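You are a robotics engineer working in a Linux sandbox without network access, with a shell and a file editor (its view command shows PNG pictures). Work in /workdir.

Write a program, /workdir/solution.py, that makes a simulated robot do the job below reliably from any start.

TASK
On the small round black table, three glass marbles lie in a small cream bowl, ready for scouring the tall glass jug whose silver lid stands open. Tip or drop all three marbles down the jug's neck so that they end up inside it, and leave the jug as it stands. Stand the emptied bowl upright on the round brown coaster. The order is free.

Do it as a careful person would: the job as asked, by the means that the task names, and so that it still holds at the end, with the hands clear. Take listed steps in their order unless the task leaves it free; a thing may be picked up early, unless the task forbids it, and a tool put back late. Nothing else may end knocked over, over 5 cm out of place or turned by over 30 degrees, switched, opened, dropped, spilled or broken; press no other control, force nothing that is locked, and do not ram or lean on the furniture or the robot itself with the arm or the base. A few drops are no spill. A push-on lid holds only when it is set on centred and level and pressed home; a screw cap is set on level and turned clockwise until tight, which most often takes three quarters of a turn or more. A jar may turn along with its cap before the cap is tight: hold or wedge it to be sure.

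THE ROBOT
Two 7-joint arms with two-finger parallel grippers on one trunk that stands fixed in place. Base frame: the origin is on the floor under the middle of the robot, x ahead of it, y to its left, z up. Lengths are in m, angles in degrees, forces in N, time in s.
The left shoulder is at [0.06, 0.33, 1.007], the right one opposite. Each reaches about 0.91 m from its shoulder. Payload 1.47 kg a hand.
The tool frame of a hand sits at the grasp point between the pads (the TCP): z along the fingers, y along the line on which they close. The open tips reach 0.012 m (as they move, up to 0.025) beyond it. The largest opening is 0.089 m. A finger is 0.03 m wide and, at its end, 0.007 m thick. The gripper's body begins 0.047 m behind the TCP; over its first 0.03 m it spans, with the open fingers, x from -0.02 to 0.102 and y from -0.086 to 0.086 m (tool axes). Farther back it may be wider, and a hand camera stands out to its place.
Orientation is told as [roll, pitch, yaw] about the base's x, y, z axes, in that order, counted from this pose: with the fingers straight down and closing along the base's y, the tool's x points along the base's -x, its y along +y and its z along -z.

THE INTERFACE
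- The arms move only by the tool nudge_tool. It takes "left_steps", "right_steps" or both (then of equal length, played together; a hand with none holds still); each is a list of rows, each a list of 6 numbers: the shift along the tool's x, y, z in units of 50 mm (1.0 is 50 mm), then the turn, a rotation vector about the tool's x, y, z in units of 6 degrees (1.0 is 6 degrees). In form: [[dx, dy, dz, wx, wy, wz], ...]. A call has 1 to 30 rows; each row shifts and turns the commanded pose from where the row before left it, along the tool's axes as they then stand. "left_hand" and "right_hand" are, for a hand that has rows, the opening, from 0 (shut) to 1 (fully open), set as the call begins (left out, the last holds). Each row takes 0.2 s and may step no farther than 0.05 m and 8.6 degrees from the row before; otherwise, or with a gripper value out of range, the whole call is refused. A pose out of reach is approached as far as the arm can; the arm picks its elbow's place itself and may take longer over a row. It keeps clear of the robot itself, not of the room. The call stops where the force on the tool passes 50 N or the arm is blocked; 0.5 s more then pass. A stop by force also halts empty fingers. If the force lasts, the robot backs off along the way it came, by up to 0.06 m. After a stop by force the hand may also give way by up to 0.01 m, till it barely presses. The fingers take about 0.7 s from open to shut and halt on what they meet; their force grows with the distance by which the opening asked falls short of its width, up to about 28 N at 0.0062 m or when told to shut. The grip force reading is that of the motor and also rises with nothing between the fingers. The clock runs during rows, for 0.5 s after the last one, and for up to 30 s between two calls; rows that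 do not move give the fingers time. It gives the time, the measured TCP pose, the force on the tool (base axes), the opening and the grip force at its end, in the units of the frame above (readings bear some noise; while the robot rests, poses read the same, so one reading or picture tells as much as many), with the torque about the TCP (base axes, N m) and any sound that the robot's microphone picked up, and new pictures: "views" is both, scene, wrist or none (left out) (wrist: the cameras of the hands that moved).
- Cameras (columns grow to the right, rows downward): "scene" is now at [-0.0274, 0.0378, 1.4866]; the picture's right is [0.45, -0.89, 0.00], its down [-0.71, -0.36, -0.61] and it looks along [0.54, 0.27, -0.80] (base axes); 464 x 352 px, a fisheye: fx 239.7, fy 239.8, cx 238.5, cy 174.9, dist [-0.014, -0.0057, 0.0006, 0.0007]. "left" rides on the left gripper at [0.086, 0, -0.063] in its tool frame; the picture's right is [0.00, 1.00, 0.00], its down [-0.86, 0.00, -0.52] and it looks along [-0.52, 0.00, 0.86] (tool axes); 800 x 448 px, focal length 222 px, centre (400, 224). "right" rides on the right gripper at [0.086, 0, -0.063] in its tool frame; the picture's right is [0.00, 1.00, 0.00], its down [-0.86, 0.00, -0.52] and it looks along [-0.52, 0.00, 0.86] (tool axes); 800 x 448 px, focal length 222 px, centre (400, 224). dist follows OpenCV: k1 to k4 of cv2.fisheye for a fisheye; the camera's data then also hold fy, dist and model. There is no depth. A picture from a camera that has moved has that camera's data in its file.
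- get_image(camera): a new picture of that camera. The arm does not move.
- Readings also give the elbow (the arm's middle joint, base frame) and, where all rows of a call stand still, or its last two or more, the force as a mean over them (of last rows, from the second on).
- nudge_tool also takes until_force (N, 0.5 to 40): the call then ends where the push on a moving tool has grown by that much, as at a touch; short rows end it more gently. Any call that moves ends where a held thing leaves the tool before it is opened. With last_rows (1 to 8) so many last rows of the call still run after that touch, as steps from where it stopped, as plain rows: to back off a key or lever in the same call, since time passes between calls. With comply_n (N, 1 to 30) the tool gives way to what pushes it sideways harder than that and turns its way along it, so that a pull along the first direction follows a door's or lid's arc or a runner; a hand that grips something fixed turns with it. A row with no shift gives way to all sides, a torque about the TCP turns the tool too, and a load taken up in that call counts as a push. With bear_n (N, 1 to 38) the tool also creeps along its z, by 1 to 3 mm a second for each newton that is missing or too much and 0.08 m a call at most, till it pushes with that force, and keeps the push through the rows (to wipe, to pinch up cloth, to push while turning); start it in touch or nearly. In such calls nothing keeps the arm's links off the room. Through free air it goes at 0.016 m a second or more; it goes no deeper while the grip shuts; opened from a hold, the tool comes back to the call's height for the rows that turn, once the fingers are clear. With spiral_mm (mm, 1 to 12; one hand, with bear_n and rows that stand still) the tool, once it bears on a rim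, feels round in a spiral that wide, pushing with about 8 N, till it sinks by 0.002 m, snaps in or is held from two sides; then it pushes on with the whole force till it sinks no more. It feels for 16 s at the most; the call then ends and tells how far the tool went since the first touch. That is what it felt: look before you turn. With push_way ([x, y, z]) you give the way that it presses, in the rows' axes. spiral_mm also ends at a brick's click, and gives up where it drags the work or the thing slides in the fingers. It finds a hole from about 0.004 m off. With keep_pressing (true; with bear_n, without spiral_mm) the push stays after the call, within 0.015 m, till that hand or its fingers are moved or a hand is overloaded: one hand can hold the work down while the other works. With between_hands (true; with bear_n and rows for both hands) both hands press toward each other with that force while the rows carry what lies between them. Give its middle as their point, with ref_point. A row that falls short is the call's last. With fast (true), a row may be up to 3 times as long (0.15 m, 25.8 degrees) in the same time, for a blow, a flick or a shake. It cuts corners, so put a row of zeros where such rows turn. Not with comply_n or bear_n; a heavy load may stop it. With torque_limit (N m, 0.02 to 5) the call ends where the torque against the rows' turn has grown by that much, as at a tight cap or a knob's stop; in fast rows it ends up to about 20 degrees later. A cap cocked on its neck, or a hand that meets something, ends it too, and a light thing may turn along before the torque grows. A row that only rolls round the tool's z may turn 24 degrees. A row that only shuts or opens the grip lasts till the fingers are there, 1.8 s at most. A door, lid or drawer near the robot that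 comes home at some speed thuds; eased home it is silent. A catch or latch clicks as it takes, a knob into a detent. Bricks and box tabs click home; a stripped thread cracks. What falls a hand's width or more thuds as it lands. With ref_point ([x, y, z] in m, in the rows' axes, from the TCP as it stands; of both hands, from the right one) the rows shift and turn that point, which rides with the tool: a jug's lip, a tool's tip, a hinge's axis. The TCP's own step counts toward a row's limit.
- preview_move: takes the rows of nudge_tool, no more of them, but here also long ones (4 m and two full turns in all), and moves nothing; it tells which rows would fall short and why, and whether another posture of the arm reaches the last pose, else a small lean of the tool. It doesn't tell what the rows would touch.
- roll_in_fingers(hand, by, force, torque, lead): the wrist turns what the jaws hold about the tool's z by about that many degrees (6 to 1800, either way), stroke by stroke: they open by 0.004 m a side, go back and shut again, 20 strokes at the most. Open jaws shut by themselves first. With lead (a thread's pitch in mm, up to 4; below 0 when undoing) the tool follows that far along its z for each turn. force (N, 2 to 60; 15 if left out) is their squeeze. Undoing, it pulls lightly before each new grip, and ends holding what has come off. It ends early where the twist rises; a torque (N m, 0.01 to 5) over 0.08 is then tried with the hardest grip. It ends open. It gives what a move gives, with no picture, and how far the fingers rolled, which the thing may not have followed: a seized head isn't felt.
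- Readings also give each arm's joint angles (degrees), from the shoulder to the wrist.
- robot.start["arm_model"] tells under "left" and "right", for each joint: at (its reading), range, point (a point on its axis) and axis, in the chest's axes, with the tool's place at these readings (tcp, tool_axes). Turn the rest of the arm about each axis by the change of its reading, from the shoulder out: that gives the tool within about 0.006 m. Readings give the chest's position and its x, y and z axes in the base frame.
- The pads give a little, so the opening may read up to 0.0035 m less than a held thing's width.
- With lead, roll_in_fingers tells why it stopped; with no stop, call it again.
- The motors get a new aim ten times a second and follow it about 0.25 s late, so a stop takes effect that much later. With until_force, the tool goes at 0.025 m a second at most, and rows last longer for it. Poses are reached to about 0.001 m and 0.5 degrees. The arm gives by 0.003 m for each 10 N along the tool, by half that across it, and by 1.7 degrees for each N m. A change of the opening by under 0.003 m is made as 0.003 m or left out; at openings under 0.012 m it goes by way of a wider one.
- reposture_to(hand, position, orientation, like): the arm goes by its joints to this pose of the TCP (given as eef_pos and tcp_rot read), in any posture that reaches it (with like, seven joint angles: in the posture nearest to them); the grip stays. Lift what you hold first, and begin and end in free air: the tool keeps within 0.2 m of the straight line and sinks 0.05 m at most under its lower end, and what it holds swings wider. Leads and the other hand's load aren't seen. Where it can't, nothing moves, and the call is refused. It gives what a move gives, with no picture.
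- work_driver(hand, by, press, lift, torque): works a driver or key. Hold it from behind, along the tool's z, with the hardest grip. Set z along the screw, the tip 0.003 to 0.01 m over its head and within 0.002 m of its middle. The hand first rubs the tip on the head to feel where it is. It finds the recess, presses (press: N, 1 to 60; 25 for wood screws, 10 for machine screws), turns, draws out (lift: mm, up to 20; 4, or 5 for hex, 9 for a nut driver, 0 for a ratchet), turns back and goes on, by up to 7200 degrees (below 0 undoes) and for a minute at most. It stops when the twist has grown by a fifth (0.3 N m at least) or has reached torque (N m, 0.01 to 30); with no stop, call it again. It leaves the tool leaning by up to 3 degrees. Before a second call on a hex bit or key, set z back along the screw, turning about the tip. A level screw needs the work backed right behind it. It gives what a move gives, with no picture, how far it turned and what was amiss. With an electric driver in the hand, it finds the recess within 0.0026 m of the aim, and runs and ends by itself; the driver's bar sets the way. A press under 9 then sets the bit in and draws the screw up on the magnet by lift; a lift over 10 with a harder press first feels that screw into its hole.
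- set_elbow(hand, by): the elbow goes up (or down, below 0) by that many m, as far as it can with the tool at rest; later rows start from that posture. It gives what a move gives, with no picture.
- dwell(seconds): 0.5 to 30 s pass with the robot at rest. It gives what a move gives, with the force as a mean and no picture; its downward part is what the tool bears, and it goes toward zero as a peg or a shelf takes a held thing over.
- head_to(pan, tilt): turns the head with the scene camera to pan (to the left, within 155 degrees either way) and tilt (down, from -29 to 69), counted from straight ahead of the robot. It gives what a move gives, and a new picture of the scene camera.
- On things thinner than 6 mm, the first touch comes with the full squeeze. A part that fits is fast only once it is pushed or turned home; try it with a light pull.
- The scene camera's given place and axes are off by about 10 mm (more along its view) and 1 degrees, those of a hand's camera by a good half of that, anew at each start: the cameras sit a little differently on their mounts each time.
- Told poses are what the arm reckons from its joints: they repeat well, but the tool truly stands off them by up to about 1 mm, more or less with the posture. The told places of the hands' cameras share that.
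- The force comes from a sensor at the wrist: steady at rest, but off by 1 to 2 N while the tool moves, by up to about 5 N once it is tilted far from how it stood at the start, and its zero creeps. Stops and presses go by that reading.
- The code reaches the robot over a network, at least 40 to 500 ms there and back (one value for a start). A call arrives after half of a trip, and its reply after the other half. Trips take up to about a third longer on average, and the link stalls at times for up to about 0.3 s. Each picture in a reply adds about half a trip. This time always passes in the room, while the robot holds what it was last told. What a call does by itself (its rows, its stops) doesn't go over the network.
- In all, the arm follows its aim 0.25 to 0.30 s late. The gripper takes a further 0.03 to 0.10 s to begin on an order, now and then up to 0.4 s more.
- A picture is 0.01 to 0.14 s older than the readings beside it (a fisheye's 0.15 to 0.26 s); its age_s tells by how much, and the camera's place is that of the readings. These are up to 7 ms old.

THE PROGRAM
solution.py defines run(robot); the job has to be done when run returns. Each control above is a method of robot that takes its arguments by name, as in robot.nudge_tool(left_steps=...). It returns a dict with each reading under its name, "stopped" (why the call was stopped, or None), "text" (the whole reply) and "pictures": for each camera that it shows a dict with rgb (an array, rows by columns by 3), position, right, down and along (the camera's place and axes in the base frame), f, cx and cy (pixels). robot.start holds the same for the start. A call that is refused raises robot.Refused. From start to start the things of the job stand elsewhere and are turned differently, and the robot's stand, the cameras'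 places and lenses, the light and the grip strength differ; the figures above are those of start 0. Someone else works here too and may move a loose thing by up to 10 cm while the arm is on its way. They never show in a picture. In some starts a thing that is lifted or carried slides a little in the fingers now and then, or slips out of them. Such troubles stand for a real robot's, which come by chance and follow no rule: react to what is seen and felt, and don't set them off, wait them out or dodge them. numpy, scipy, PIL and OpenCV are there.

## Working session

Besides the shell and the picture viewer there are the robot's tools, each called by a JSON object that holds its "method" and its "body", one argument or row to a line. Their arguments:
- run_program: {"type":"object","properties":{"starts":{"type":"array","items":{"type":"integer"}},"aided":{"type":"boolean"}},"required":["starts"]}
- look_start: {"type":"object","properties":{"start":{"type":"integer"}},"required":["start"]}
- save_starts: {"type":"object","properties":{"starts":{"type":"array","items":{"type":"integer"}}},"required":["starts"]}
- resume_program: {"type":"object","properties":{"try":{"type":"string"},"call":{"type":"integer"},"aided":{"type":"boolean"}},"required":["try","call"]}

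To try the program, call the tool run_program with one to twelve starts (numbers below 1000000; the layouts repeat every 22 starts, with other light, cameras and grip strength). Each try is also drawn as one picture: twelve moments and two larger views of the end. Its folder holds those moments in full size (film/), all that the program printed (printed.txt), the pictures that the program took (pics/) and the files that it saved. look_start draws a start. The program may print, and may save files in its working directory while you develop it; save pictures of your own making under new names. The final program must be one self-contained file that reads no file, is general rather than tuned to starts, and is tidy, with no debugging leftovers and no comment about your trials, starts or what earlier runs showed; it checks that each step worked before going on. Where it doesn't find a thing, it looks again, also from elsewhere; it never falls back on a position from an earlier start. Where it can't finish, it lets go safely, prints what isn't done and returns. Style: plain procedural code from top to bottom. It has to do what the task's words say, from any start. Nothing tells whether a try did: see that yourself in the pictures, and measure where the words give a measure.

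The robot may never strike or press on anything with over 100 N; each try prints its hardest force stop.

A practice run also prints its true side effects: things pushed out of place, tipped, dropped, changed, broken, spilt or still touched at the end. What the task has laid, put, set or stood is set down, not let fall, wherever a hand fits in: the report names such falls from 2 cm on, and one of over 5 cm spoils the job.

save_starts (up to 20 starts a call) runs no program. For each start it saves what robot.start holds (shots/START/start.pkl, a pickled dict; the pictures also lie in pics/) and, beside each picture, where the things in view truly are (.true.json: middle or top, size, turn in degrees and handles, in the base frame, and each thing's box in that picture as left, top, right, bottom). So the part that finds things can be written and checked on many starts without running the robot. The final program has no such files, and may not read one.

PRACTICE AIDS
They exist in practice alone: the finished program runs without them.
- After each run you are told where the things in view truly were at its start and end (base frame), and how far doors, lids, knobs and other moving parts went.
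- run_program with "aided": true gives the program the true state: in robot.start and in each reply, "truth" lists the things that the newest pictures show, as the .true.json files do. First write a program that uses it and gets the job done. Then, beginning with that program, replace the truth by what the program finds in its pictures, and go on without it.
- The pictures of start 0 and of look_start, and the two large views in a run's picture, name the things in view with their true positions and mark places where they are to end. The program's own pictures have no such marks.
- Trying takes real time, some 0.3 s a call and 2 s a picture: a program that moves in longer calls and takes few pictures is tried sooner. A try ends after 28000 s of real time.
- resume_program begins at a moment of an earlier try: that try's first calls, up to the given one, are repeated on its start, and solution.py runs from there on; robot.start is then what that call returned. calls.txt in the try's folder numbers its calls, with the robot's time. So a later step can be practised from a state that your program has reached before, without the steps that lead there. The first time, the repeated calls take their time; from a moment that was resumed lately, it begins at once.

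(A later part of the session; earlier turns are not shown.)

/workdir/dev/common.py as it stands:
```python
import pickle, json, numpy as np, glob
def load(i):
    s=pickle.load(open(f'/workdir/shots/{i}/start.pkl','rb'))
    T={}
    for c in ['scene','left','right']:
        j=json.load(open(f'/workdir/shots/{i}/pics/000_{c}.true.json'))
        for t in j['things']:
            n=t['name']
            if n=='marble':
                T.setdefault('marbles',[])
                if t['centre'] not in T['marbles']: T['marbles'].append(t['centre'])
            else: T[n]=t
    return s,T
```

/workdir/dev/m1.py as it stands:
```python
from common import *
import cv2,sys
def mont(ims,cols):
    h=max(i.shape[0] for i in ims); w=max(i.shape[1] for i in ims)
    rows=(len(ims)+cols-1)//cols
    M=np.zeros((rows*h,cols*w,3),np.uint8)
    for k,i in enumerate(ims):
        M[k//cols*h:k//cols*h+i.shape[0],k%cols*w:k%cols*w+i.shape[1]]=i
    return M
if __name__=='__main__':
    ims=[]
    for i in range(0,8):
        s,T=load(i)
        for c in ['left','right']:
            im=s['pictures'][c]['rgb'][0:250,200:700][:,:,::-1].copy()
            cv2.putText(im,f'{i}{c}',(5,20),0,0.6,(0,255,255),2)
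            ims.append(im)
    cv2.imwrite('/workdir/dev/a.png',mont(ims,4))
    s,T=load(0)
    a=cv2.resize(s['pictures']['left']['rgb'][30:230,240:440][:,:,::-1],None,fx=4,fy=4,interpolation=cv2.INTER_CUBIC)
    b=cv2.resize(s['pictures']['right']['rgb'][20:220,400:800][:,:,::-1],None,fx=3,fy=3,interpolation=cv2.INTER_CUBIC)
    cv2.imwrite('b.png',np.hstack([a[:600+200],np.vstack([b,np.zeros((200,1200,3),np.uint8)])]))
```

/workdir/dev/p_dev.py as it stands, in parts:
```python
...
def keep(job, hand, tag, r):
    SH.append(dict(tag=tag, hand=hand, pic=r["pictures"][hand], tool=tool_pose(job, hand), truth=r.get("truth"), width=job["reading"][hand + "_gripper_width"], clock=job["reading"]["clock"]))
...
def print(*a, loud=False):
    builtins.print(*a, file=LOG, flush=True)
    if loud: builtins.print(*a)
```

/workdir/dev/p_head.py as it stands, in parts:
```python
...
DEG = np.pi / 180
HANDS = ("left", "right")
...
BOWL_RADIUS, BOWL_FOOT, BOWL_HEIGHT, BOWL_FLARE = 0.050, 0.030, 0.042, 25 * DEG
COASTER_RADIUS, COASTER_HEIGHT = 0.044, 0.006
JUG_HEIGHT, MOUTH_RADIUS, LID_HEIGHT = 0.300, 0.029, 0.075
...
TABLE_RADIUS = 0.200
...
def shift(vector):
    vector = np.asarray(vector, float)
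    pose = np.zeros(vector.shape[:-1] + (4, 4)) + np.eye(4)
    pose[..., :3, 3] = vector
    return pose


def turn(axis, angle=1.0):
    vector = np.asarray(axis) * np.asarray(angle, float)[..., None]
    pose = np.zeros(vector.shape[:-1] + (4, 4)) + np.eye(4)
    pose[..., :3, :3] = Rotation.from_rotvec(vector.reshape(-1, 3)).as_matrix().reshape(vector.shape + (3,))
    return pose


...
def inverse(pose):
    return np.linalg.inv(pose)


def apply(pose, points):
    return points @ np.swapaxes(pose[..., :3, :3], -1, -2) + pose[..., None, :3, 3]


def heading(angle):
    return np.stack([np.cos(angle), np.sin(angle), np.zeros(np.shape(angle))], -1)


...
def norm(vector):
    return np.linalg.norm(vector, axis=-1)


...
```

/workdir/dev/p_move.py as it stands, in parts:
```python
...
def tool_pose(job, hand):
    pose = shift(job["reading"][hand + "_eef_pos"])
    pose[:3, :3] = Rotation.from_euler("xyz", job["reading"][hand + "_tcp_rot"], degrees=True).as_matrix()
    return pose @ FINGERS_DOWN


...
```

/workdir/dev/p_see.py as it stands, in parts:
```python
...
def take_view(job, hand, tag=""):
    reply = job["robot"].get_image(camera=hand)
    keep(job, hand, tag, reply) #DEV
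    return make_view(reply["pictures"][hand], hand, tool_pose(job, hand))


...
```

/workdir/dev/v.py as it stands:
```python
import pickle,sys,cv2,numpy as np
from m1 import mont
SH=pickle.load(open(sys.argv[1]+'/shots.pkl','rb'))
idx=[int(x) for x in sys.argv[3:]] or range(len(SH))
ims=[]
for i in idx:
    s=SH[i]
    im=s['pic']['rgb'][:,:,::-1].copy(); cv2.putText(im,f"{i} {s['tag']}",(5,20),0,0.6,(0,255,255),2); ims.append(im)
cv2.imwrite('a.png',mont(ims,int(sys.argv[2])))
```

View /workdir/dev/a.png

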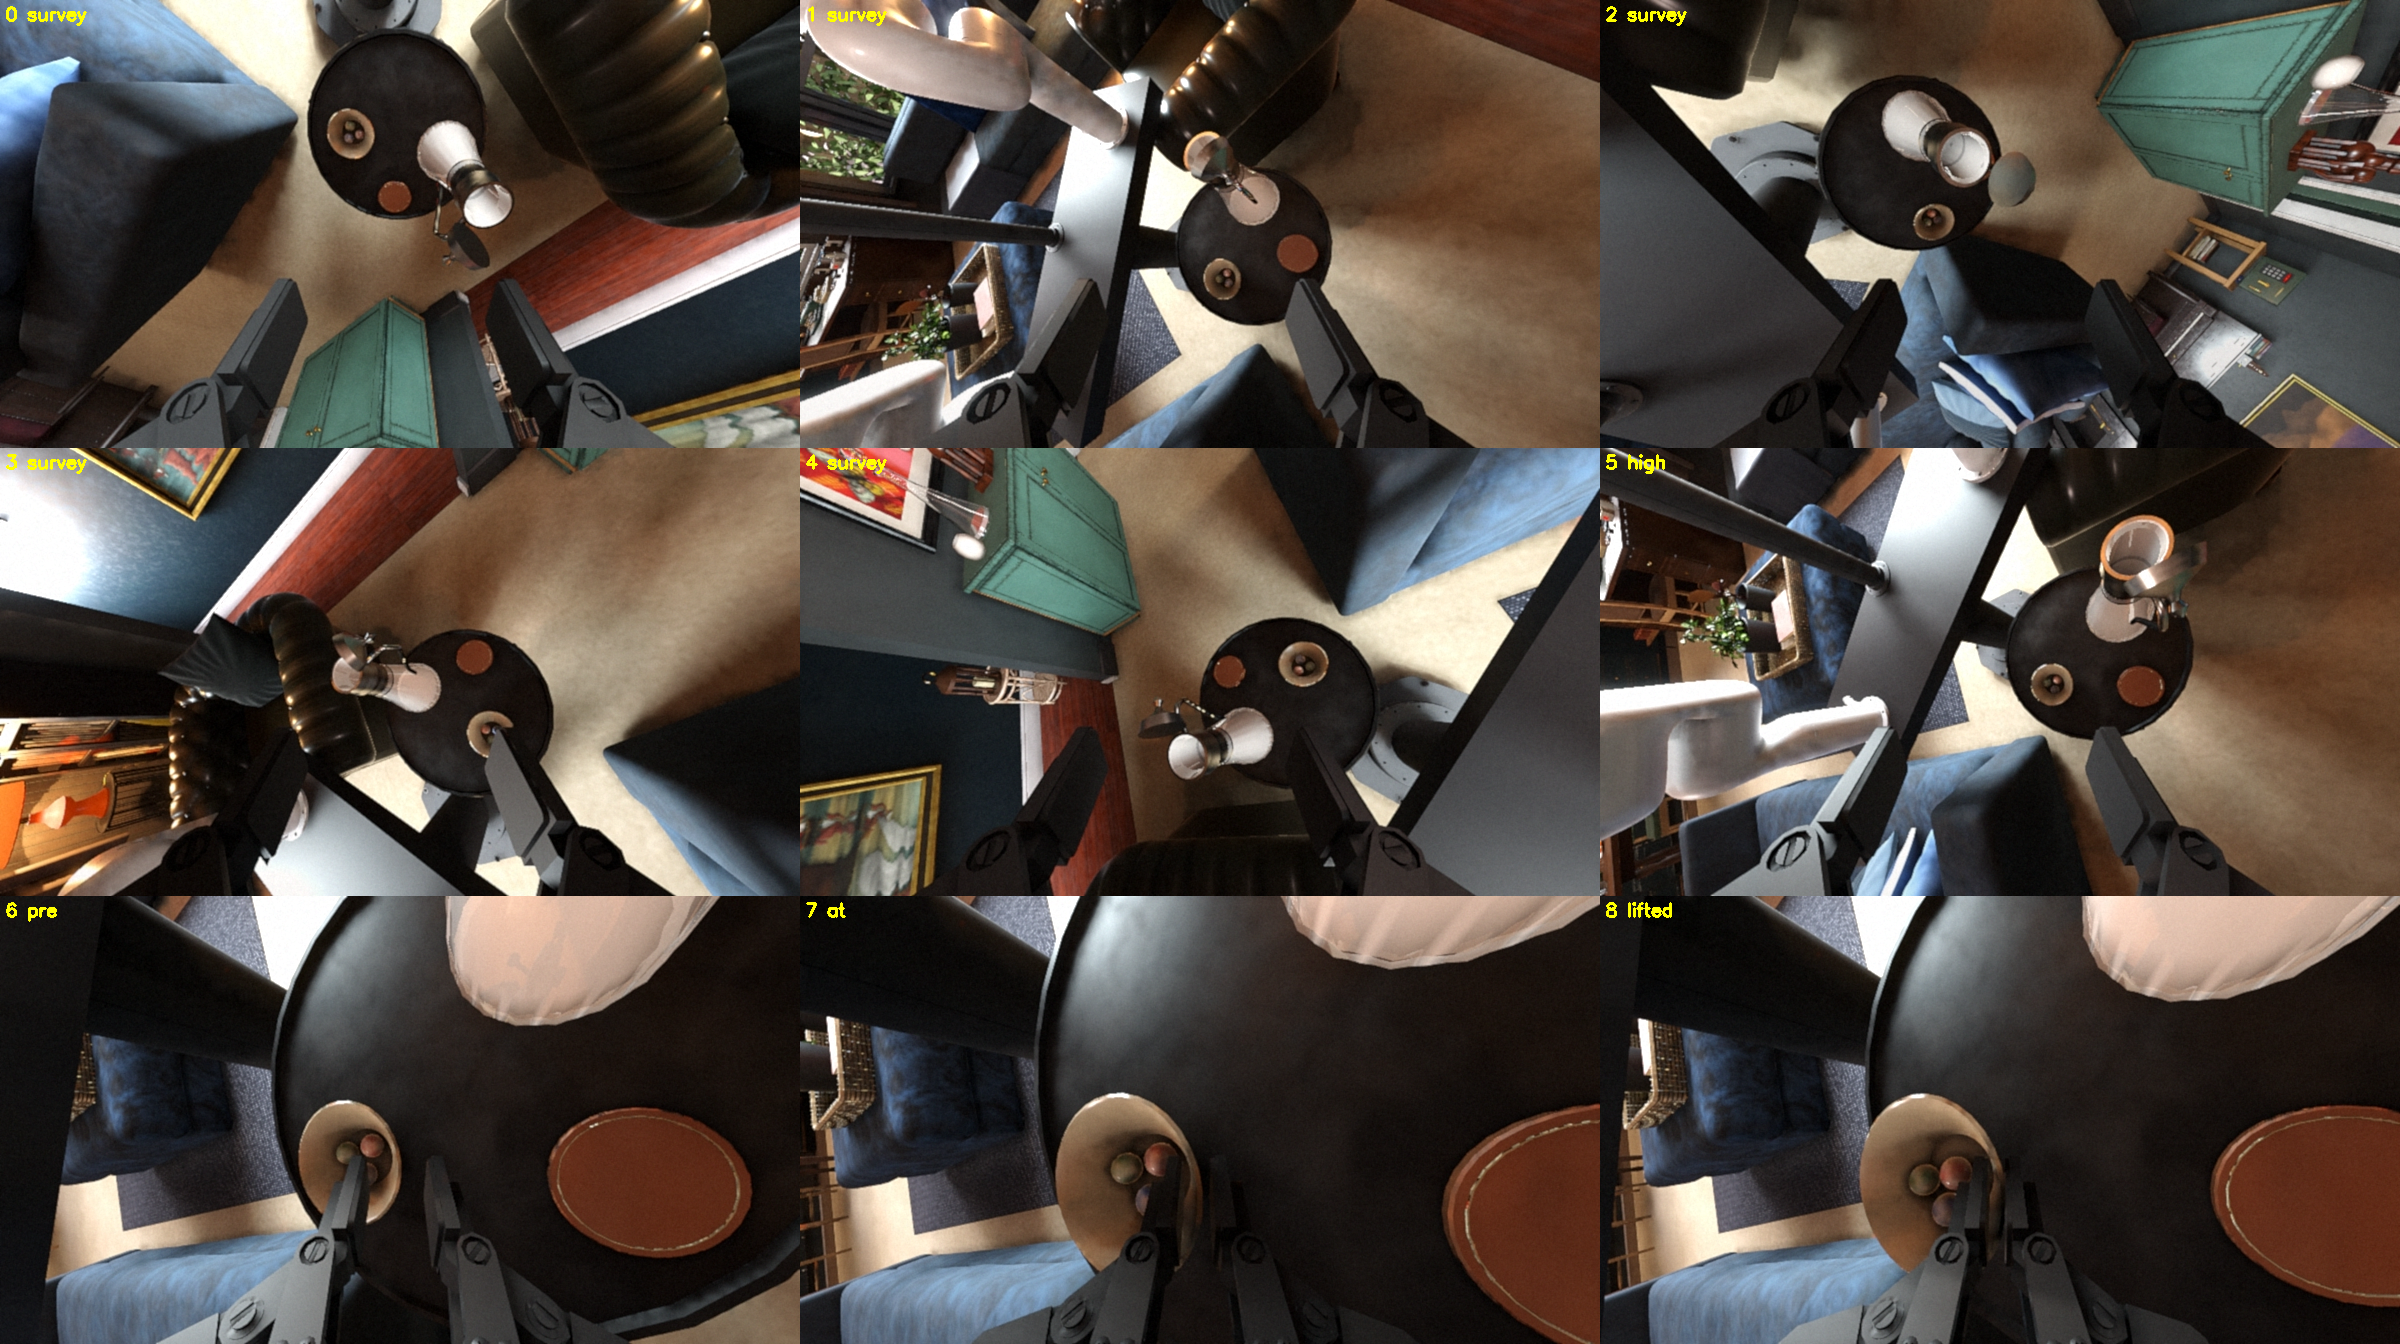

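```bash
cd /workdir/dev && python3 v.py ../runs/007_start40 3 9 10 11 12 13 14 15
```

```text
(no output)
```

View /workdir/dev/a.png

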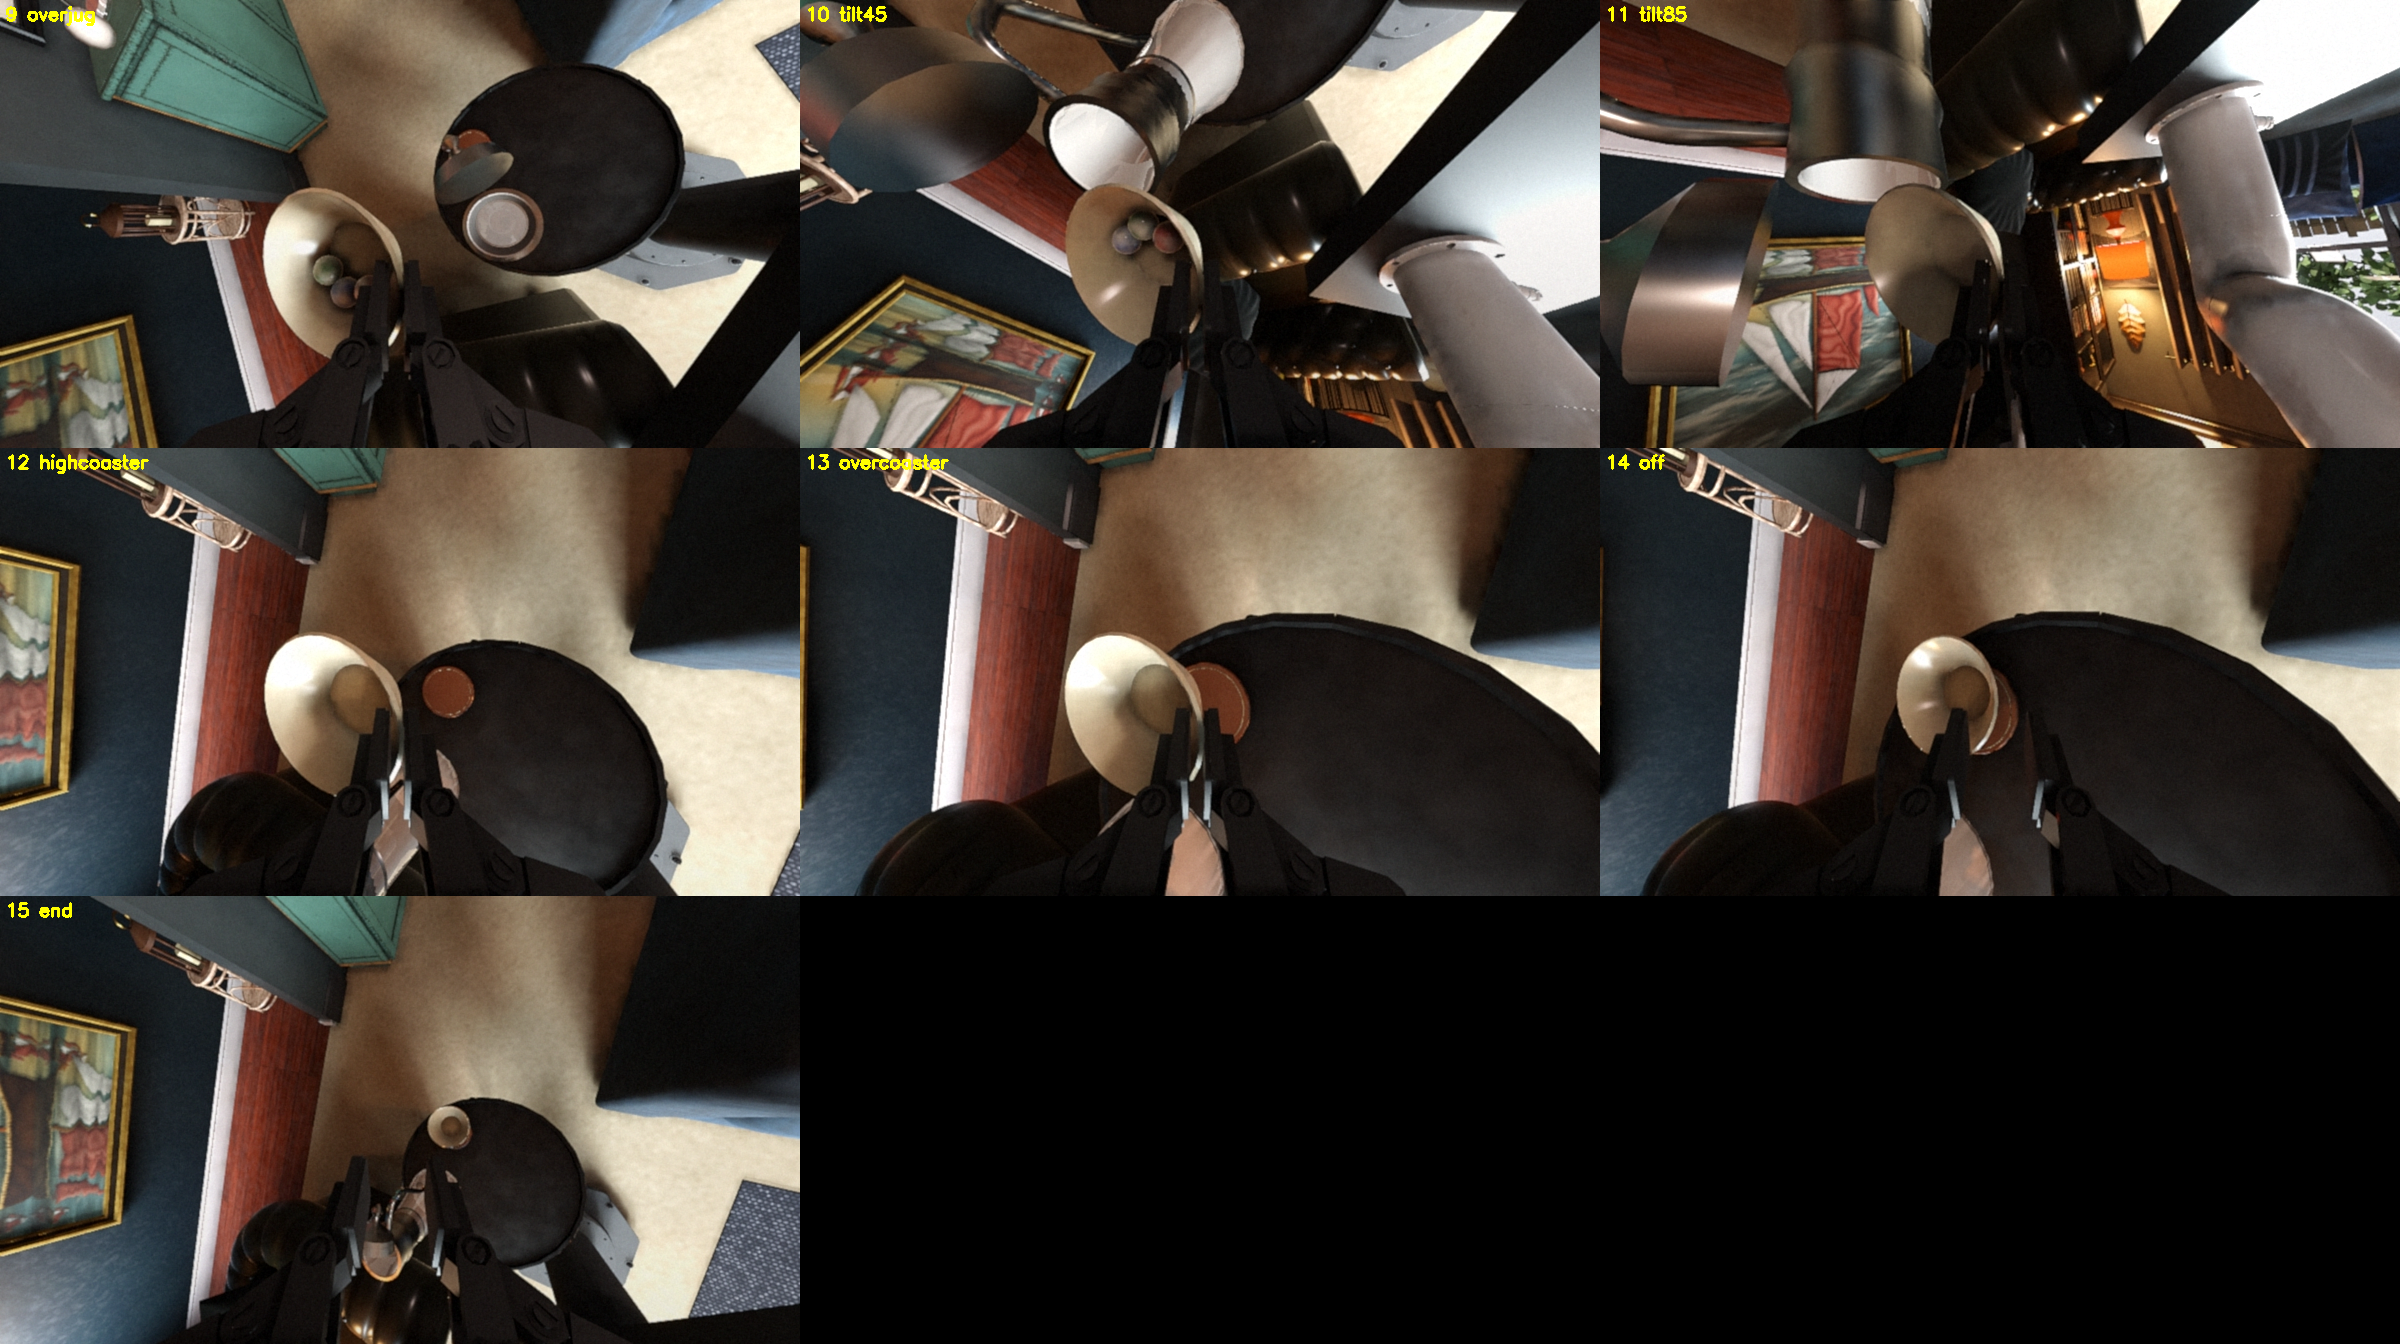

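```bash
cd /workdir/dev && cat > data.py <<'EOF'
import pickle,glob,numpy as np,cv2,time,sys
from common import load
from m1 import mont
exec(open('p_head.py').read())
exec(''.join(l for l in open('p_move.py') if '#DEV' not in l))
exec(''.join(l for l in open('p_see.py') if '#DEV' not in l))
def truth_of(ts):
    T={}
    for t in ts:
        c=np.array(t['centre'])
        if t['name']=='claret jug':
            T['lid']=t['yaw']*DEG; T['mouth']=c-0.0135*heading(T['lid']); T['mouth'][2]=0.8565
        if t['name']=='small cream bowl': T['bowl']=c+0.0185*Z; T['bowlc']=c; T['tilt']=t['tilt']
        if t['name']=='leather coaster': T['coaster']=c+0.002*Z
        if t['name']=='marble': T.setdefault('marbles',[]).append(c)
    return T
def runs(pat): return sorted(glob.glob(f'/workdir/runs/{pat}_start*'),key=lambda s:(s.split('/')[-1][:3],int(s.split('start')[1])))
def shots(d): return pickle.load(open(d+'/shots.pkl','rb'))
def new_job(): return {'mounts':{h:np.zeros(6) for h in HANDS},'table':0.555}
EOF
cat > c1.py <<'EOF'
from data import *
ims=[]
for i in range(0,40,3):
    s,T=load(i)
    for c in ['left','right']:
        im=s['pictures'][c]['rgb'][0:280,150:650][:,:,::-1].copy()
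        cv2.putText(im,f'{i}{c}',(5,20),0,0.6,(0,255,255),2); ims.append(im)
cv2.imwrite('a.png',mont(ims[:24],4))
print(s['pictures']['left'].keys())
print(json.load(open('/workdir/shots/0/pics/000_left.true.json')) if 0 else open('/workdir/shots/0/pics/000_left.true.json').read()[:1500])
EOF
python3 c1.py
```

```text
dict_keys(['position', 'right', 'down', 'along', 'f', 'cx', 'cy', 'age_s', 'rgb'])
{"time_s": 0.0, "things": [{"name": "marble", "centre": [0.438, -0.032, 0.57], "size": [0.02, 0.02, 0.02], "yaw": -43.0, "tilt": 0, "foot_top_z": [0.56, 0.58], "box": [291, 139, 300, 148]}, {"name": "claret jug", "centre": [0.386, 0.177, 0.705], "size": [0.159, 0.132, 0.3], "yaw": 135.0, "tilt": 0, "foot_top_z": [0.555, 0.855], "box": [330, 91, 410, 181]}, {"name": "marble", "centre": [0.431, -0.006, 0.57], "size": [0.02, 0.02, 0.02], "yaw": -43.0, "tilt": 0, "foot_top_z": [0.56, 0.58], "box": [301, 136, 310, 145]}, {"name": "marble", "centre": [0.412, -0.026, 0.57], "size": [0.02, 0.02, 0.02], "yaw": -43.0, "tilt": 0, "foot_top_z": [0.56, 0.58], "box": [291, 127, 300, 137]}, {"name": "small cream bowl", "centre": [0.427, -0.021, 0.576], "size": [0.1, 0.098, 0.042], "yaw": -43.0, "tilt": 0, "foot_top_z": [0.555, 0.597], "box": [272, 117, 317, 163]}, {"name": "leather coaster", "centre": [0.578, 0.071, 0.558], "size": [0.088, 0.088, 0.006], "yaw": 52.0, "tilt": 0, "foot_top_z": [0.555, 0.561], "box": [330, 179, 362, 209]}, {"name": "claret jug lid", "centre": [0.36, 0.203, 0.891], "handles": [[0.34, 0.223, 0.886]], "moves": "turns", "axis": [-0.71, -0.71, 0.0], "pivot": [0.372, 0.192, 0.859], "now": 100.0, "shut_open": [0.0, 100.0], "box": [352, 97, 411, 158]}]}
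```

View /workdir/dev/a.png

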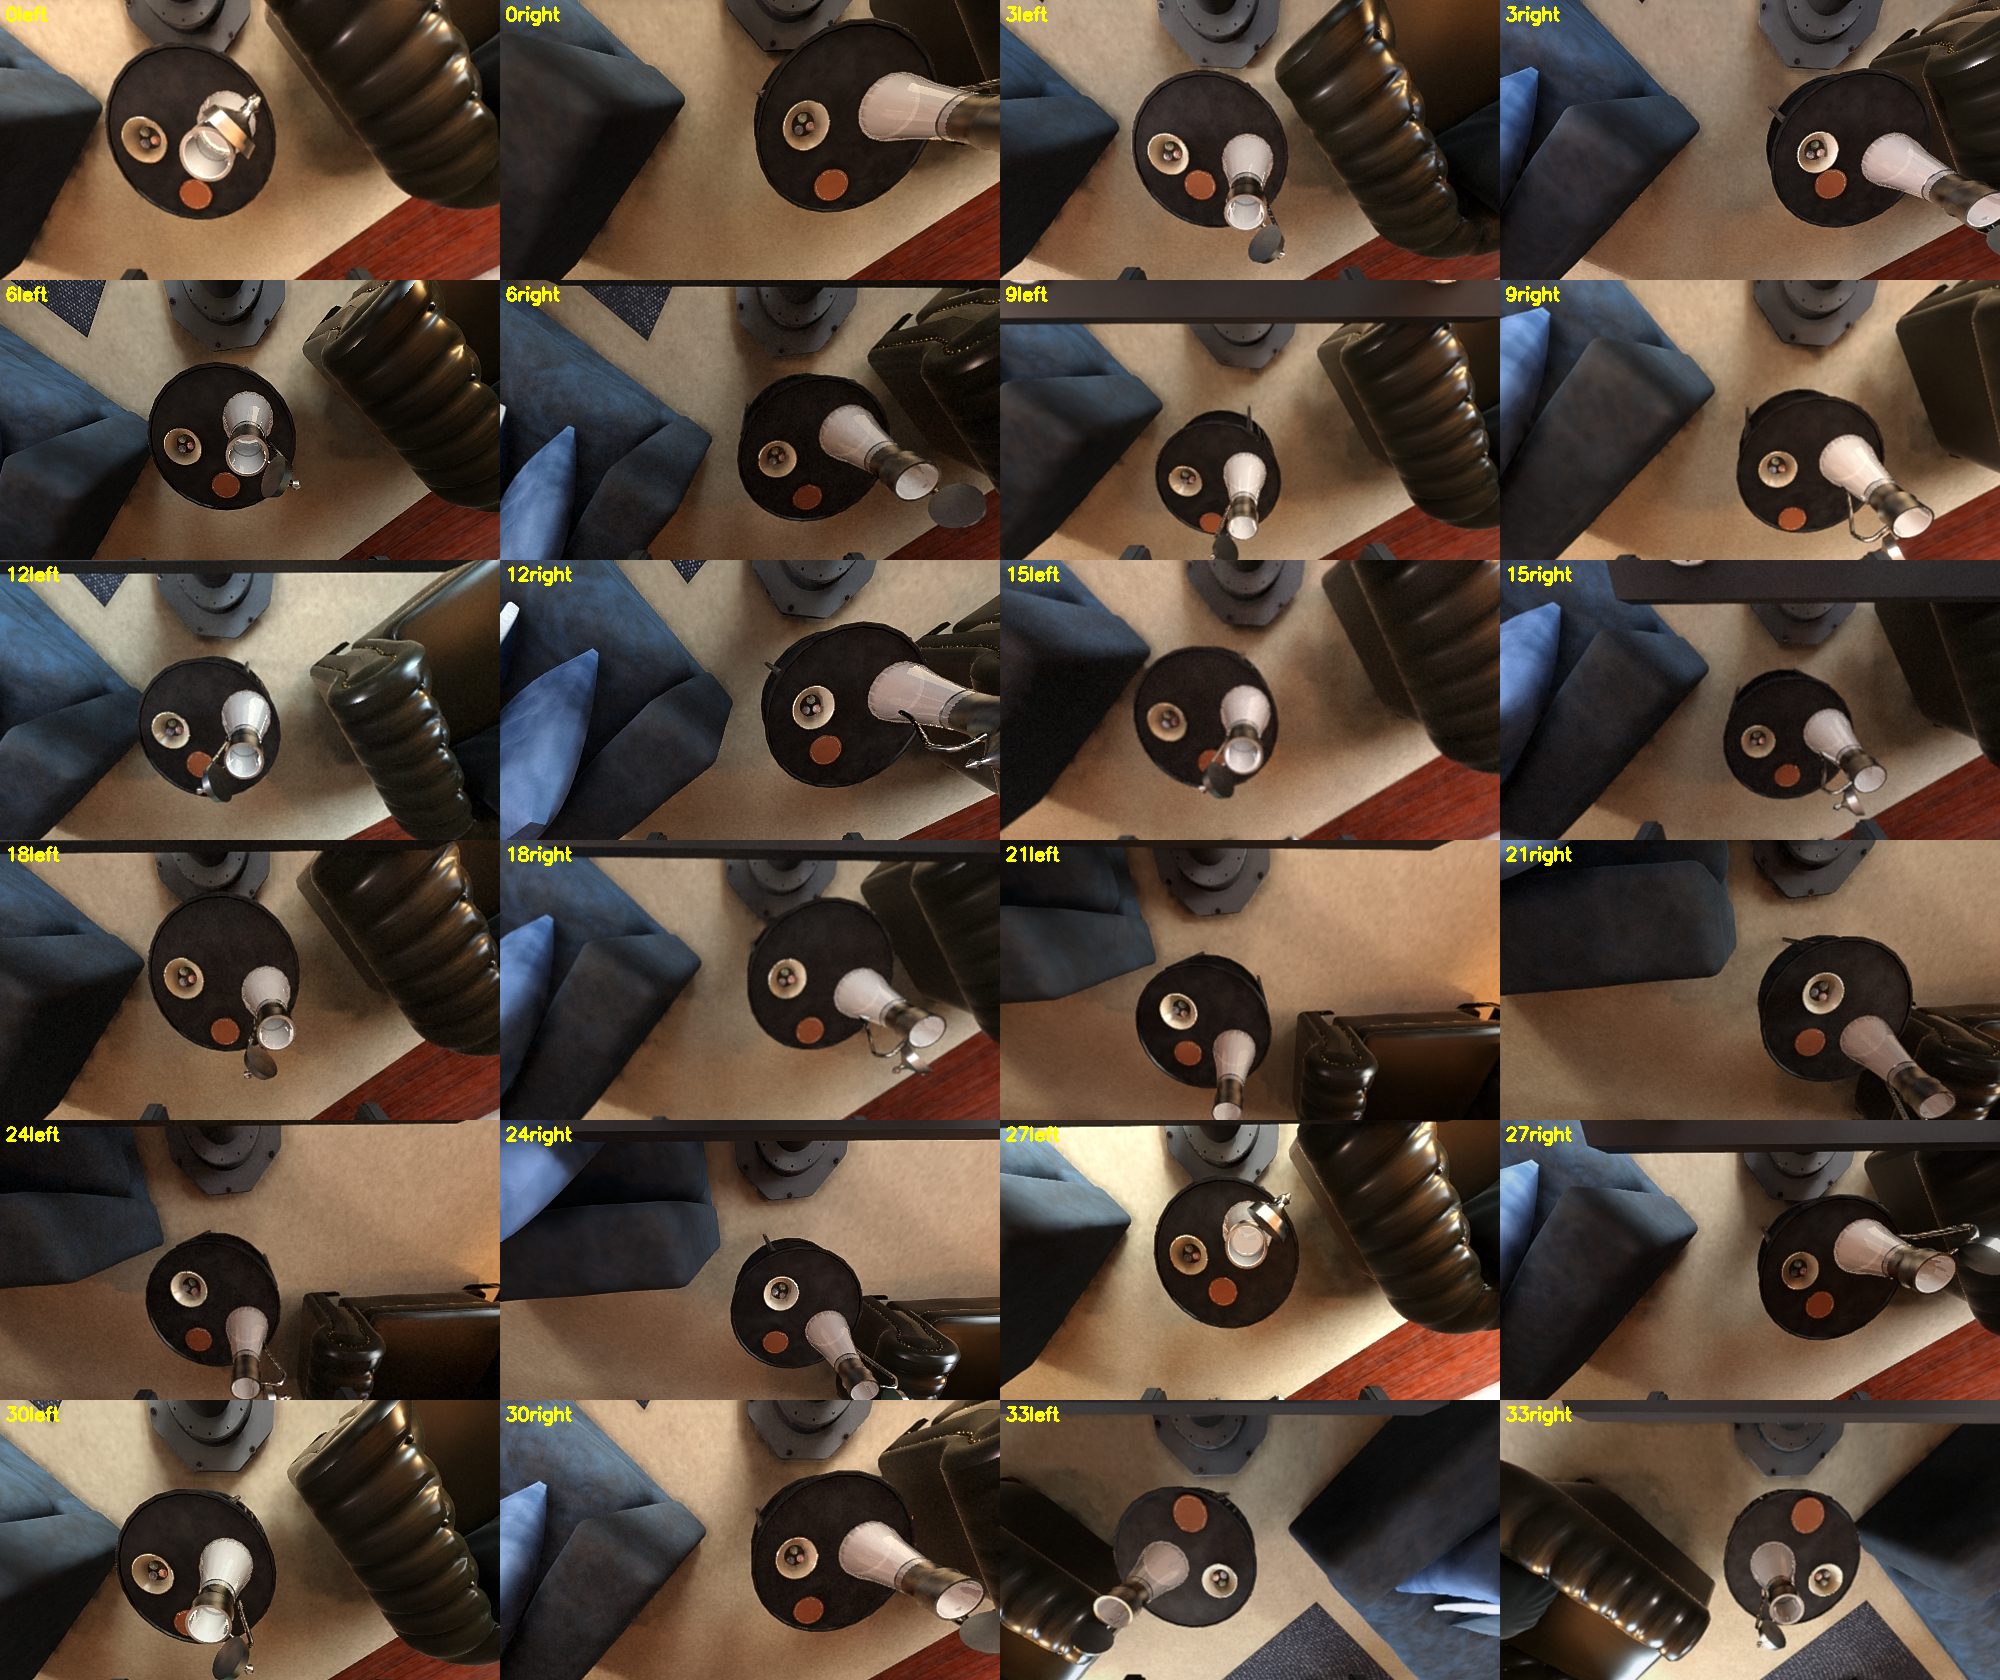

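```bash
cd /workdir/dev && cat > p_see.py <<'EOF'
# ---------------------------------------------------------------- seeing

def make_view(picture, hand, tool):
    told = shift(picture["position"])
    told[:3, :3] = np.column_stack([picture["right"], picture["down"], picture["along"]])
    image = cv2.GaussianBlur(picture["rgb"].astype(np.float32), (0, 0), 0.7)
    return {"hand": hand, "tool": tool, "told": told, "focal": picture["f"], "image": image,
            "centre": np.array([picture["cx"], picture["cy"]]) - 0.5}


def take_view(job, hand, tag=""):
    reply = job["robot"].get_image(camera=hand)
    keep(job, hand, tag, reply) #DEV
    return make_view(reply["pictures"][hand], hand, tool_pose(job, hand))


def camera_pose(job, view):
    """The told pose of the camera, corrected by what is known of how it sits on its mount."""
    mount = job["mounts"][view["hand"]]
    return view["told"] @ shift(mount[:3]) @ turn(mount[3:])


def project(job, view, points):
    """Pixels of the points, and the pixels that a metre spans at each."""
    local = apply(inverse(camera_pose(job, view)), points)
    scale = view["focal"] / np.maximum(local[..., 2:], 1e-3)
    return local[..., :2] * scale + view["centre"], scale


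def sample(view, pixels):
    """Colours at rows of pixels; not a number where the picture doesn't show them."""
    grid = np.clip(pixels, -10, 10000).astype(np.float32)
    return cv2.remap(view["image"], grid, None, cv2.INTER_LINEAR, borderValue=(np.nan,) * 3)


def circle(radius, count=48):
    return radius * heading(np.arange(count) * 2 * np.pi / count)


def outline_score(job, view, outlines, gauge, width):
    """How plainly the view shows each outline: the gauge, on average, of the colours at its two sides."""
    pixels, scale = project(job, view, outlines)
    along = np.gradient(pixels, axis=1)
    outward = along[..., ::-1] * [-1, 1] * np.maximum(width * scale, 1) / (norm(along)[..., None] + 1e-9)
    values = gauge(sample(view, pixels - outward), sample(view, pixels + outward))
    return np.nansum(values, 1) / np.maximum(np.isfinite(values).sum(1), 0.7 * values.shape[1])


def redness(colours):
    return (colours[..., 0] - colours[..., 1]) / (colours[..., 0] + colours[..., 1] + 20)


def dark_inside(inner, outer):
    return np.tanh((outer - inner).mean(-1) / 40) * np.clip(2 - inner.mean(-1) / 50, 0, 1)


def pale_inside(inner, outer):
    return np.tanh((inner - outer).mean(-1) / 60) * np.clip(3 - 10 * redness(inner), 0, 1)


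def brown_inside(inner, outer):
    return np.tanh((inner - outer) @ [1, -1, 0] / 40) * np.clip(10 * redness(inner) - 1, 0, 1)


def any_edge(inner, outer):
    return np.tanh(norm(inner - outer) / 70)


def peak(score, centre, reach, step, width):
    """Where the score is highest near the centre, and how high: the best of a grid, then of ever closer draws."""
    axes = [np.linspace(-far, far, 2 * round(far / fine) + 1) for far, fine in np.broadcast(reach, step)]
    grid = centre + np.stack(np.meshgrid(*axes), -1).reshape(-1, len(axes))
    values = np.concatenate([score(part, width) for part in np.array_split(grid, len(grid) // 2000 + 1)])
    top, spread = grid[np.argmax(values)], np.diag(np.minimum(reach, step)) ** 2
    random = np.random.default_rng(0)
    for stage in range(10):
        draws = random.multivariate_normal(top, spread, 60 * len(top))
        good = draws[np.argsort(-score(draws, width * 0.75 ** stage))[:8 * len(top)]]
        top, spread = good.mean(0), (good - top).T @ (good - top) / len(good)
    return top, score(top[None], width / 2)[0]


def thing_score(job, view, name, centres, width):
    """How plainly the view shows a thing that stands with the middle of its top at each of the centres."""
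    centres = centres[:, None]
    if name == "table":
        return outline_score(job, view, centres + circle(TABLE_RADIUS), dark_inside, width)
    if name == "bowl":
        return outline_score(job, view, centres + circle(BOWL_RADIUS), pale_inside, width)
    if name == "coaster":
        return outline_score(job, view, centres + circle(COASTER_RADIUS), brown_inside, width)
    foot = centres + circle(JUG_RADIUS) + (0.015 - JUG_HEIGHT) * Z
    if name == "foot":
        return outline_score(job, view, foot, pale_inside, max(width, 0.005))
    return (outline_score(job, view, centres + circle(MOUTH_RADIUS), any_edge, width)
            + outline_score(job, view, centres + circle(COLLAR_RADIUS), any_edge, width)
            + outline_score(job, view, foot, pale_inside, max(width, 0.006))) / 3


def locate(job, views, name, centre, reach, step):
    def score(centres, width):
        return np.mean([thing_score(job, view, name, centres, width) for view in views], 0)
    return peak(score, centre, reach, step, 0.8 * step)
EOF
sed -i 's/^JUG_HEIGHT, MOUTH_RADIUS, LID_HEIGHT = .*/JUG_RADIUS, JUG_HEIGHT, MOUTH_RADIUS, COLLAR_RADIUS, LID_HEIGHT = 0.066, 0.301, 0.029, 0.034, 0.075/' p_head.py
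cat > e1.py <<'EOF'
from data import *
import json
for i in range(40):
    s,_=load(i); T={}
    for c in ['scene','left','right']: T.update(truth_of(json.load(open(f'/workdir/shots/{i}/pics/000_{c}.true.json'))['things']))
    job=new_job(); job['reading']=s
    V=[make_view(s['pictures'][h],h,tool_pose(job,h)) for h in HANDS]
    t=time.time()
    c,v=locate(job,V,'table',np.array([0.55,0,0.6]),[0.35,0.5,0.2],0.02)
    out=f'{i:2d} table {np.round(c,3)} {v:.2f} {time.time()-t:.1f}s'
    for n,key,h in (('bowl','bowl',.04),('coaster','coaster',.005),('foot','mouth',.3)):
        p,v=locate(job,V,n,c+h*Z,[0.2,0.2,0.05],0.01)
        out+=f' | {n} {np.round((p-T[key])*1000).astype(int)} {v:.2f}'
    print(out,f'{time.time()-t:.1f}s',np.round([s[h+"_eef_pos"][2] for h in HANDS],2),flush=True)
EOF
python3 e1.py
```

```text
 0 table [0.442 0.081 0.579] 0.62 0.7s | bowl [-5 -4  3] 0.94 | coaster [-6 -3  7] 0.78 | foot [-5 -4  1] 0.71 1.5s [1.07 1.07]
 1 table [0.407 0.065 0.578] 0.54 0.6s | bowl [-2  2 -8] 0.63 | coaster [  0   4 -12] 0.61 | foot [ -7   6 -14] 0.61 1.3s [1.14 1.09]
 2 table [ 0.563 -0.018  0.588] 0.49 0.6s | bowl [ 1 -3 21] 0.97 | coaster [-1 -3 19] 0.62 | foot [-2 -7 13] 0.69 1.3s [1.15 1.17]
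 3 table [0.451 0.01  0.578] 0.46 0.7s | bowl [-15   6  19] 0.52 | coaster [-18   4  17] 0.48 | foot [-5 -2 20] 0.62 1.5s [1.1 1.1]
 4 table [0.521 0.119 0.575] 0.59 0.6s | bowl [-7  4 12] 0.81 | coaster [-9  2 12] 0.54 | foot [-7  1  5] 0.68 1.2s [1.16 1.15]
 5 table [0.431 0.035 0.574] 0.57 0.7s | bowl [-5 -5  6] 0.64 | coaster [-2 -2  6] 0.76 | foot [-1 -4 -4] 0.59 1.5s [1.11 1.08]
 6 table [0.485 0.011 0.582] 0.63 0.5s | bowl [-5 -1  8] 0.90 | coaster [-3  0  1] 0.59 | foot [-3  0 -1] 0.68 1.2s [1.13 1.09]
 7 table [0.462 0.006 0.563] 0.45 0.7s | bowl [-5  5 -3] 0.82 | coaster [-8  4 -9] 0.61 | foot [-10   6 -11] 0.57 1.5s [1.15 1.07]
 8 table [0.476 0.002 0.588] 0.50 0.6s | bowl [-32 161   3] 0.39 | coaster [-10  -9  32] 0.40 | foot [ 3 -8  8] 0.54 1.2s [1.14 1.15]
 9 table [ 0.561 -0.088  0.575] 0.49 0.7s | bowl [-8 -2  4] 0.88 | coaster [-11  -3   8] 0.64 | foot [-8 -4 -1] 0.74 1.4s [1.17 1.09]
10 table [ 0.478 -0.007  0.58 ] 0.43 0.5s | bowl [-2 -7  8] 0.53 | coaster [ 0 -5 -1] 0.40 | foot [ -2   0 -16] 0.50 1.2s [1.15 1.15]
11 table [0.228 0.308 0.659] 0.25 0.6s | bowl [-377  362  104] 0.20 | coaster [-165  171   86] 0.05 | foot [-62 340 102] 0.19 1.4s [1.16 1.1 ]
12 table [0.498 0.018 0.58 ] 0.52 0.5s | bowl [ 8  1 -4] 0.95 | coaster [ 9  2 -7] 0.53 | foot [ 11   1 -16] 0.67 1.2s [1.12 1.07]
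13 table [0.488 0.056 0.584] 0.72 0.7s | bowl [-6  7 19] 0.97 | coaster [-12   6  23] 0.65 | foot [-7  2 16] 0.77 1.6s [1.15 1.17]
14 table [ 0.458 -0.039  0.594] 0.50 0.5s | bowl [-12   3  22] 0.95 | coaster [-11   5  25] 0.59 | foot [-12   7  10] 0.65 1.2s [1.14 1.14]
15 table [ 0.496 -0.114  0.573] 0.69 0.7s | bowl [-16   0  20] 0.78 | coaster [-23  -2  19] 0.40 | foot [-16  -8  26] 0.65 1.6s [1.13 1.17]
16 table [0.424 0.05  0.579] 0.51 0.6s | bowl [  6   1 -11] 0.64 | coaster [  7   2 -10] 0.60 | foot [  5   0 -12] 0.61 1.2s [1.16 1.15]
17 table [ 0.486 -0.05   0.574] 0.53 0.8s | bowl [ 2  5 10] 0.93 | coaster [-2  4 16] 0.56 | foot [ 0  0 14] 0.80 1.6s [1.08 1.16]
18 table [0.415 0.064 0.548] 0.39 0.6s | bowl [ -1   0 -10] 0.55 | coaster [  8   2 -23] 0.51 | foot [-4  2 -2] 0.47 1.2s [1.14 1.16]
19 table [0.466 0.07  0.586] 0.43 0.7s | bowl [  1  -6 -19] 0.72 | coaster [  4  -6 -19] 0.57 | foot [-2  2  3] 0.54 1.6s [1.16 1.12]
20 table [0.483 0.084 0.572] 0.65 0.6s | bowl [-3 -1  0] 0.92 | coaster [-7 -2  5] 0.74 | foot [ -2   0 -10] 0.78 1.3s [1.08 1.08]
21 table [ 0.562 -0.007  0.577] 0.36 0.7s | bowl [ 2 -5  8] 0.72 | coaster [ 0 -9 10] 0.59 | foot [  1 -10  -1] 0.59 1.5s [1.15 1.09]
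22 table [0.44  0.093 0.586] 0.54 0.6s | bowl [ -3  -2 -17] 0.63 | coaster [  4   2 -18] 0.67 | foot [ -5   9 -13] 0.60 1.3s [1.15 1.1 ]
23 table [0.423 0.045 0.565] 0.61 0.7s | bowl [ 4 -3 14] 0.88 | coaster [ 1 -5 12] 0.60 | foot [  7 -12  13] 0.63 1.5s [1.09 1.09]
24 table [ 0.555 -0.011  0.579] 0.46 0.6s | bowl [-2  4 17] 0.97 | coaster [-2  4 14] 0.54 | foot [-9 -2 24] 0.65 1.3s [1.13 1.16]
25 table [0.461 0.014 0.585] 0.61 0.6s | bowl [-4  1  6] 0.93 | coaster [-5  3 10] 0.69 | foot [-5  1  3] 0.72 1.4s [1.08 1.1 ]
26 table [0.516 0.136 0.581] 0.43 0.5s | bowl [  4  -3 -23] 0.73 | coaster [  8  -1 -22] 0.44 | foot [  3  -1 -30] 0.58 1.1s [1.1  1.14]
27 table [0.428 0.04  0.573] 0.70 0.6s | bowl [-5  6  8] 0.78 | coaster [-5  6  5] 0.69 | foot [-2  0  7] 0.50 1.4s [1.17 1.15]
28 table [0.488 0.022 0.574] 0.48 0.5s | bowl [ 1  1 -8] 0.90 | coaster [-1  2 -1] 0.46 | foot [2 0 0] 0.57 1.2s [1.07 1.11]
29 table [ 0.455 -0.003  0.585] 0.38 0.6s | bowl [-4  6  4] 0.55 | coaster [ 9  8 -9] 0.52 | foot [ 5 13 -8] 0.50 1.3s [1.15 1.07]
30 table [ 0.493 -0.006  0.582] 0.55 0.5s | bowl [-10  -1  19] 0.75 | coaster [-9 -3 19] 0.52 | foot [-4 -3  6] 0.72 1.2s [1.08 1.08]
31 table [ 0.564 -0.08   0.578] 0.51 0.7s | bowl [-8  4 16] 0.90 | coaster [-13   3  13] 0.39 | foot [-7 -2 11] 0.73 1.5s [1.14 1.11]
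32 table [ 0.48  -0.013  0.587] 0.49 0.6s | bowl [-1 -3 -2] 0.59 | coaster [-7 -4  2] 0.49 | foot [-4 -5  9] 0.62 1.2s [1.07 1.17]
33 table [ 0.47  -0.034  0.577] 0.63 0.7s | bowl [-4  0  8] 0.95 | coaster [-3  0  8] 0.69 | foot [-6  1 -1] 0.67 1.4s [1.15 1.17]
34 table [0.502 0.027 0.569] 0.48 0.5s | bowl [  8   4 -25] 0.73 | coaster [ 13   8 -26] 0.58 | foot [  5   7 -25] 0.69 1.2s [1.08 1.16]
35 table [0.492 0.063 0.586] 0.61 0.7s | bowl [0 6 3] 0.93 | coaster [2 7 5] 0.69 | foot [0 6 5] 0.76 1.4s [1.16 1.14]
36 table [ 0.47  -0.04   0.583] 0.59 0.5s | bowl [-5  3 17] 0.96 | coaster [-4  4 17] 0.76 | foot [-6  7  5] 0.74 1.2s [1.07 1.13]
37 table [ 0.512 -0.111  0.576] 0.48 0.7s | bowl [2 2 4] 0.85 | coaster [-1  0  8] 0.54 | foot [ 3  2 -6] 0.71 1.5s [1.13 1.1 ]
38 table [0.423 0.051 0.576] 0.55 0.5s | bowl [ 4  4 -8] 0.82 | coaster [ 4  5 -5] 0.68 | foot [ 8  2 -4] 0.60 1.2s [1.08 1.15]
39 table [ 0.482 -0.048  0.571] 0.56 0.7s | bowl [  8   2 -14] 0.74 | coaster [ 12   3 -15] 0.57 | foot [  8   1 -11] 0.70 1.5s [1.17 1.16]
```

```bash
cd /workdir/dev && cat > c1.py <<'EOF'
from data import *
ims=[]
for i in (11,8,10,29):
    s,T=load(i)
    for c in ['left','right']:
        im=s['pictures'][c]['rgb'][:,:,::-1].copy(); print(i,c,np.percentile(im.mean(2),[10,50,90,99]))
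        cv2.putText(im,f'{i}{c}',(5,20),0,0.6,(0,255,255),2); ims.append(im)
cv2.imwrite('a.png',mont(ims[:24],2))
EOF
python3 c1.py
```

```text
11 left [ 23.33333333  74.33333333 185.66666667 253.66666667]
11 right [ 22.          79.66666667 201.33333333 255.        ]
8 left [ 18.66666667  48.66666667 140.66666667 201.        ]
8 right [ 19.66666667  57.33333333 155.33333333 253.        ]
10 left [ 14.66666667  44.33333333 147.33333333 255.        ]
10 right [ 16.          52.33333333 146.66666667 221.33333333]
29 left [ 19.33333333  62.66666667 179.         248.33333333]
29 right [ 17.33333333  62.33333333 166.66666667 237.        ]
```

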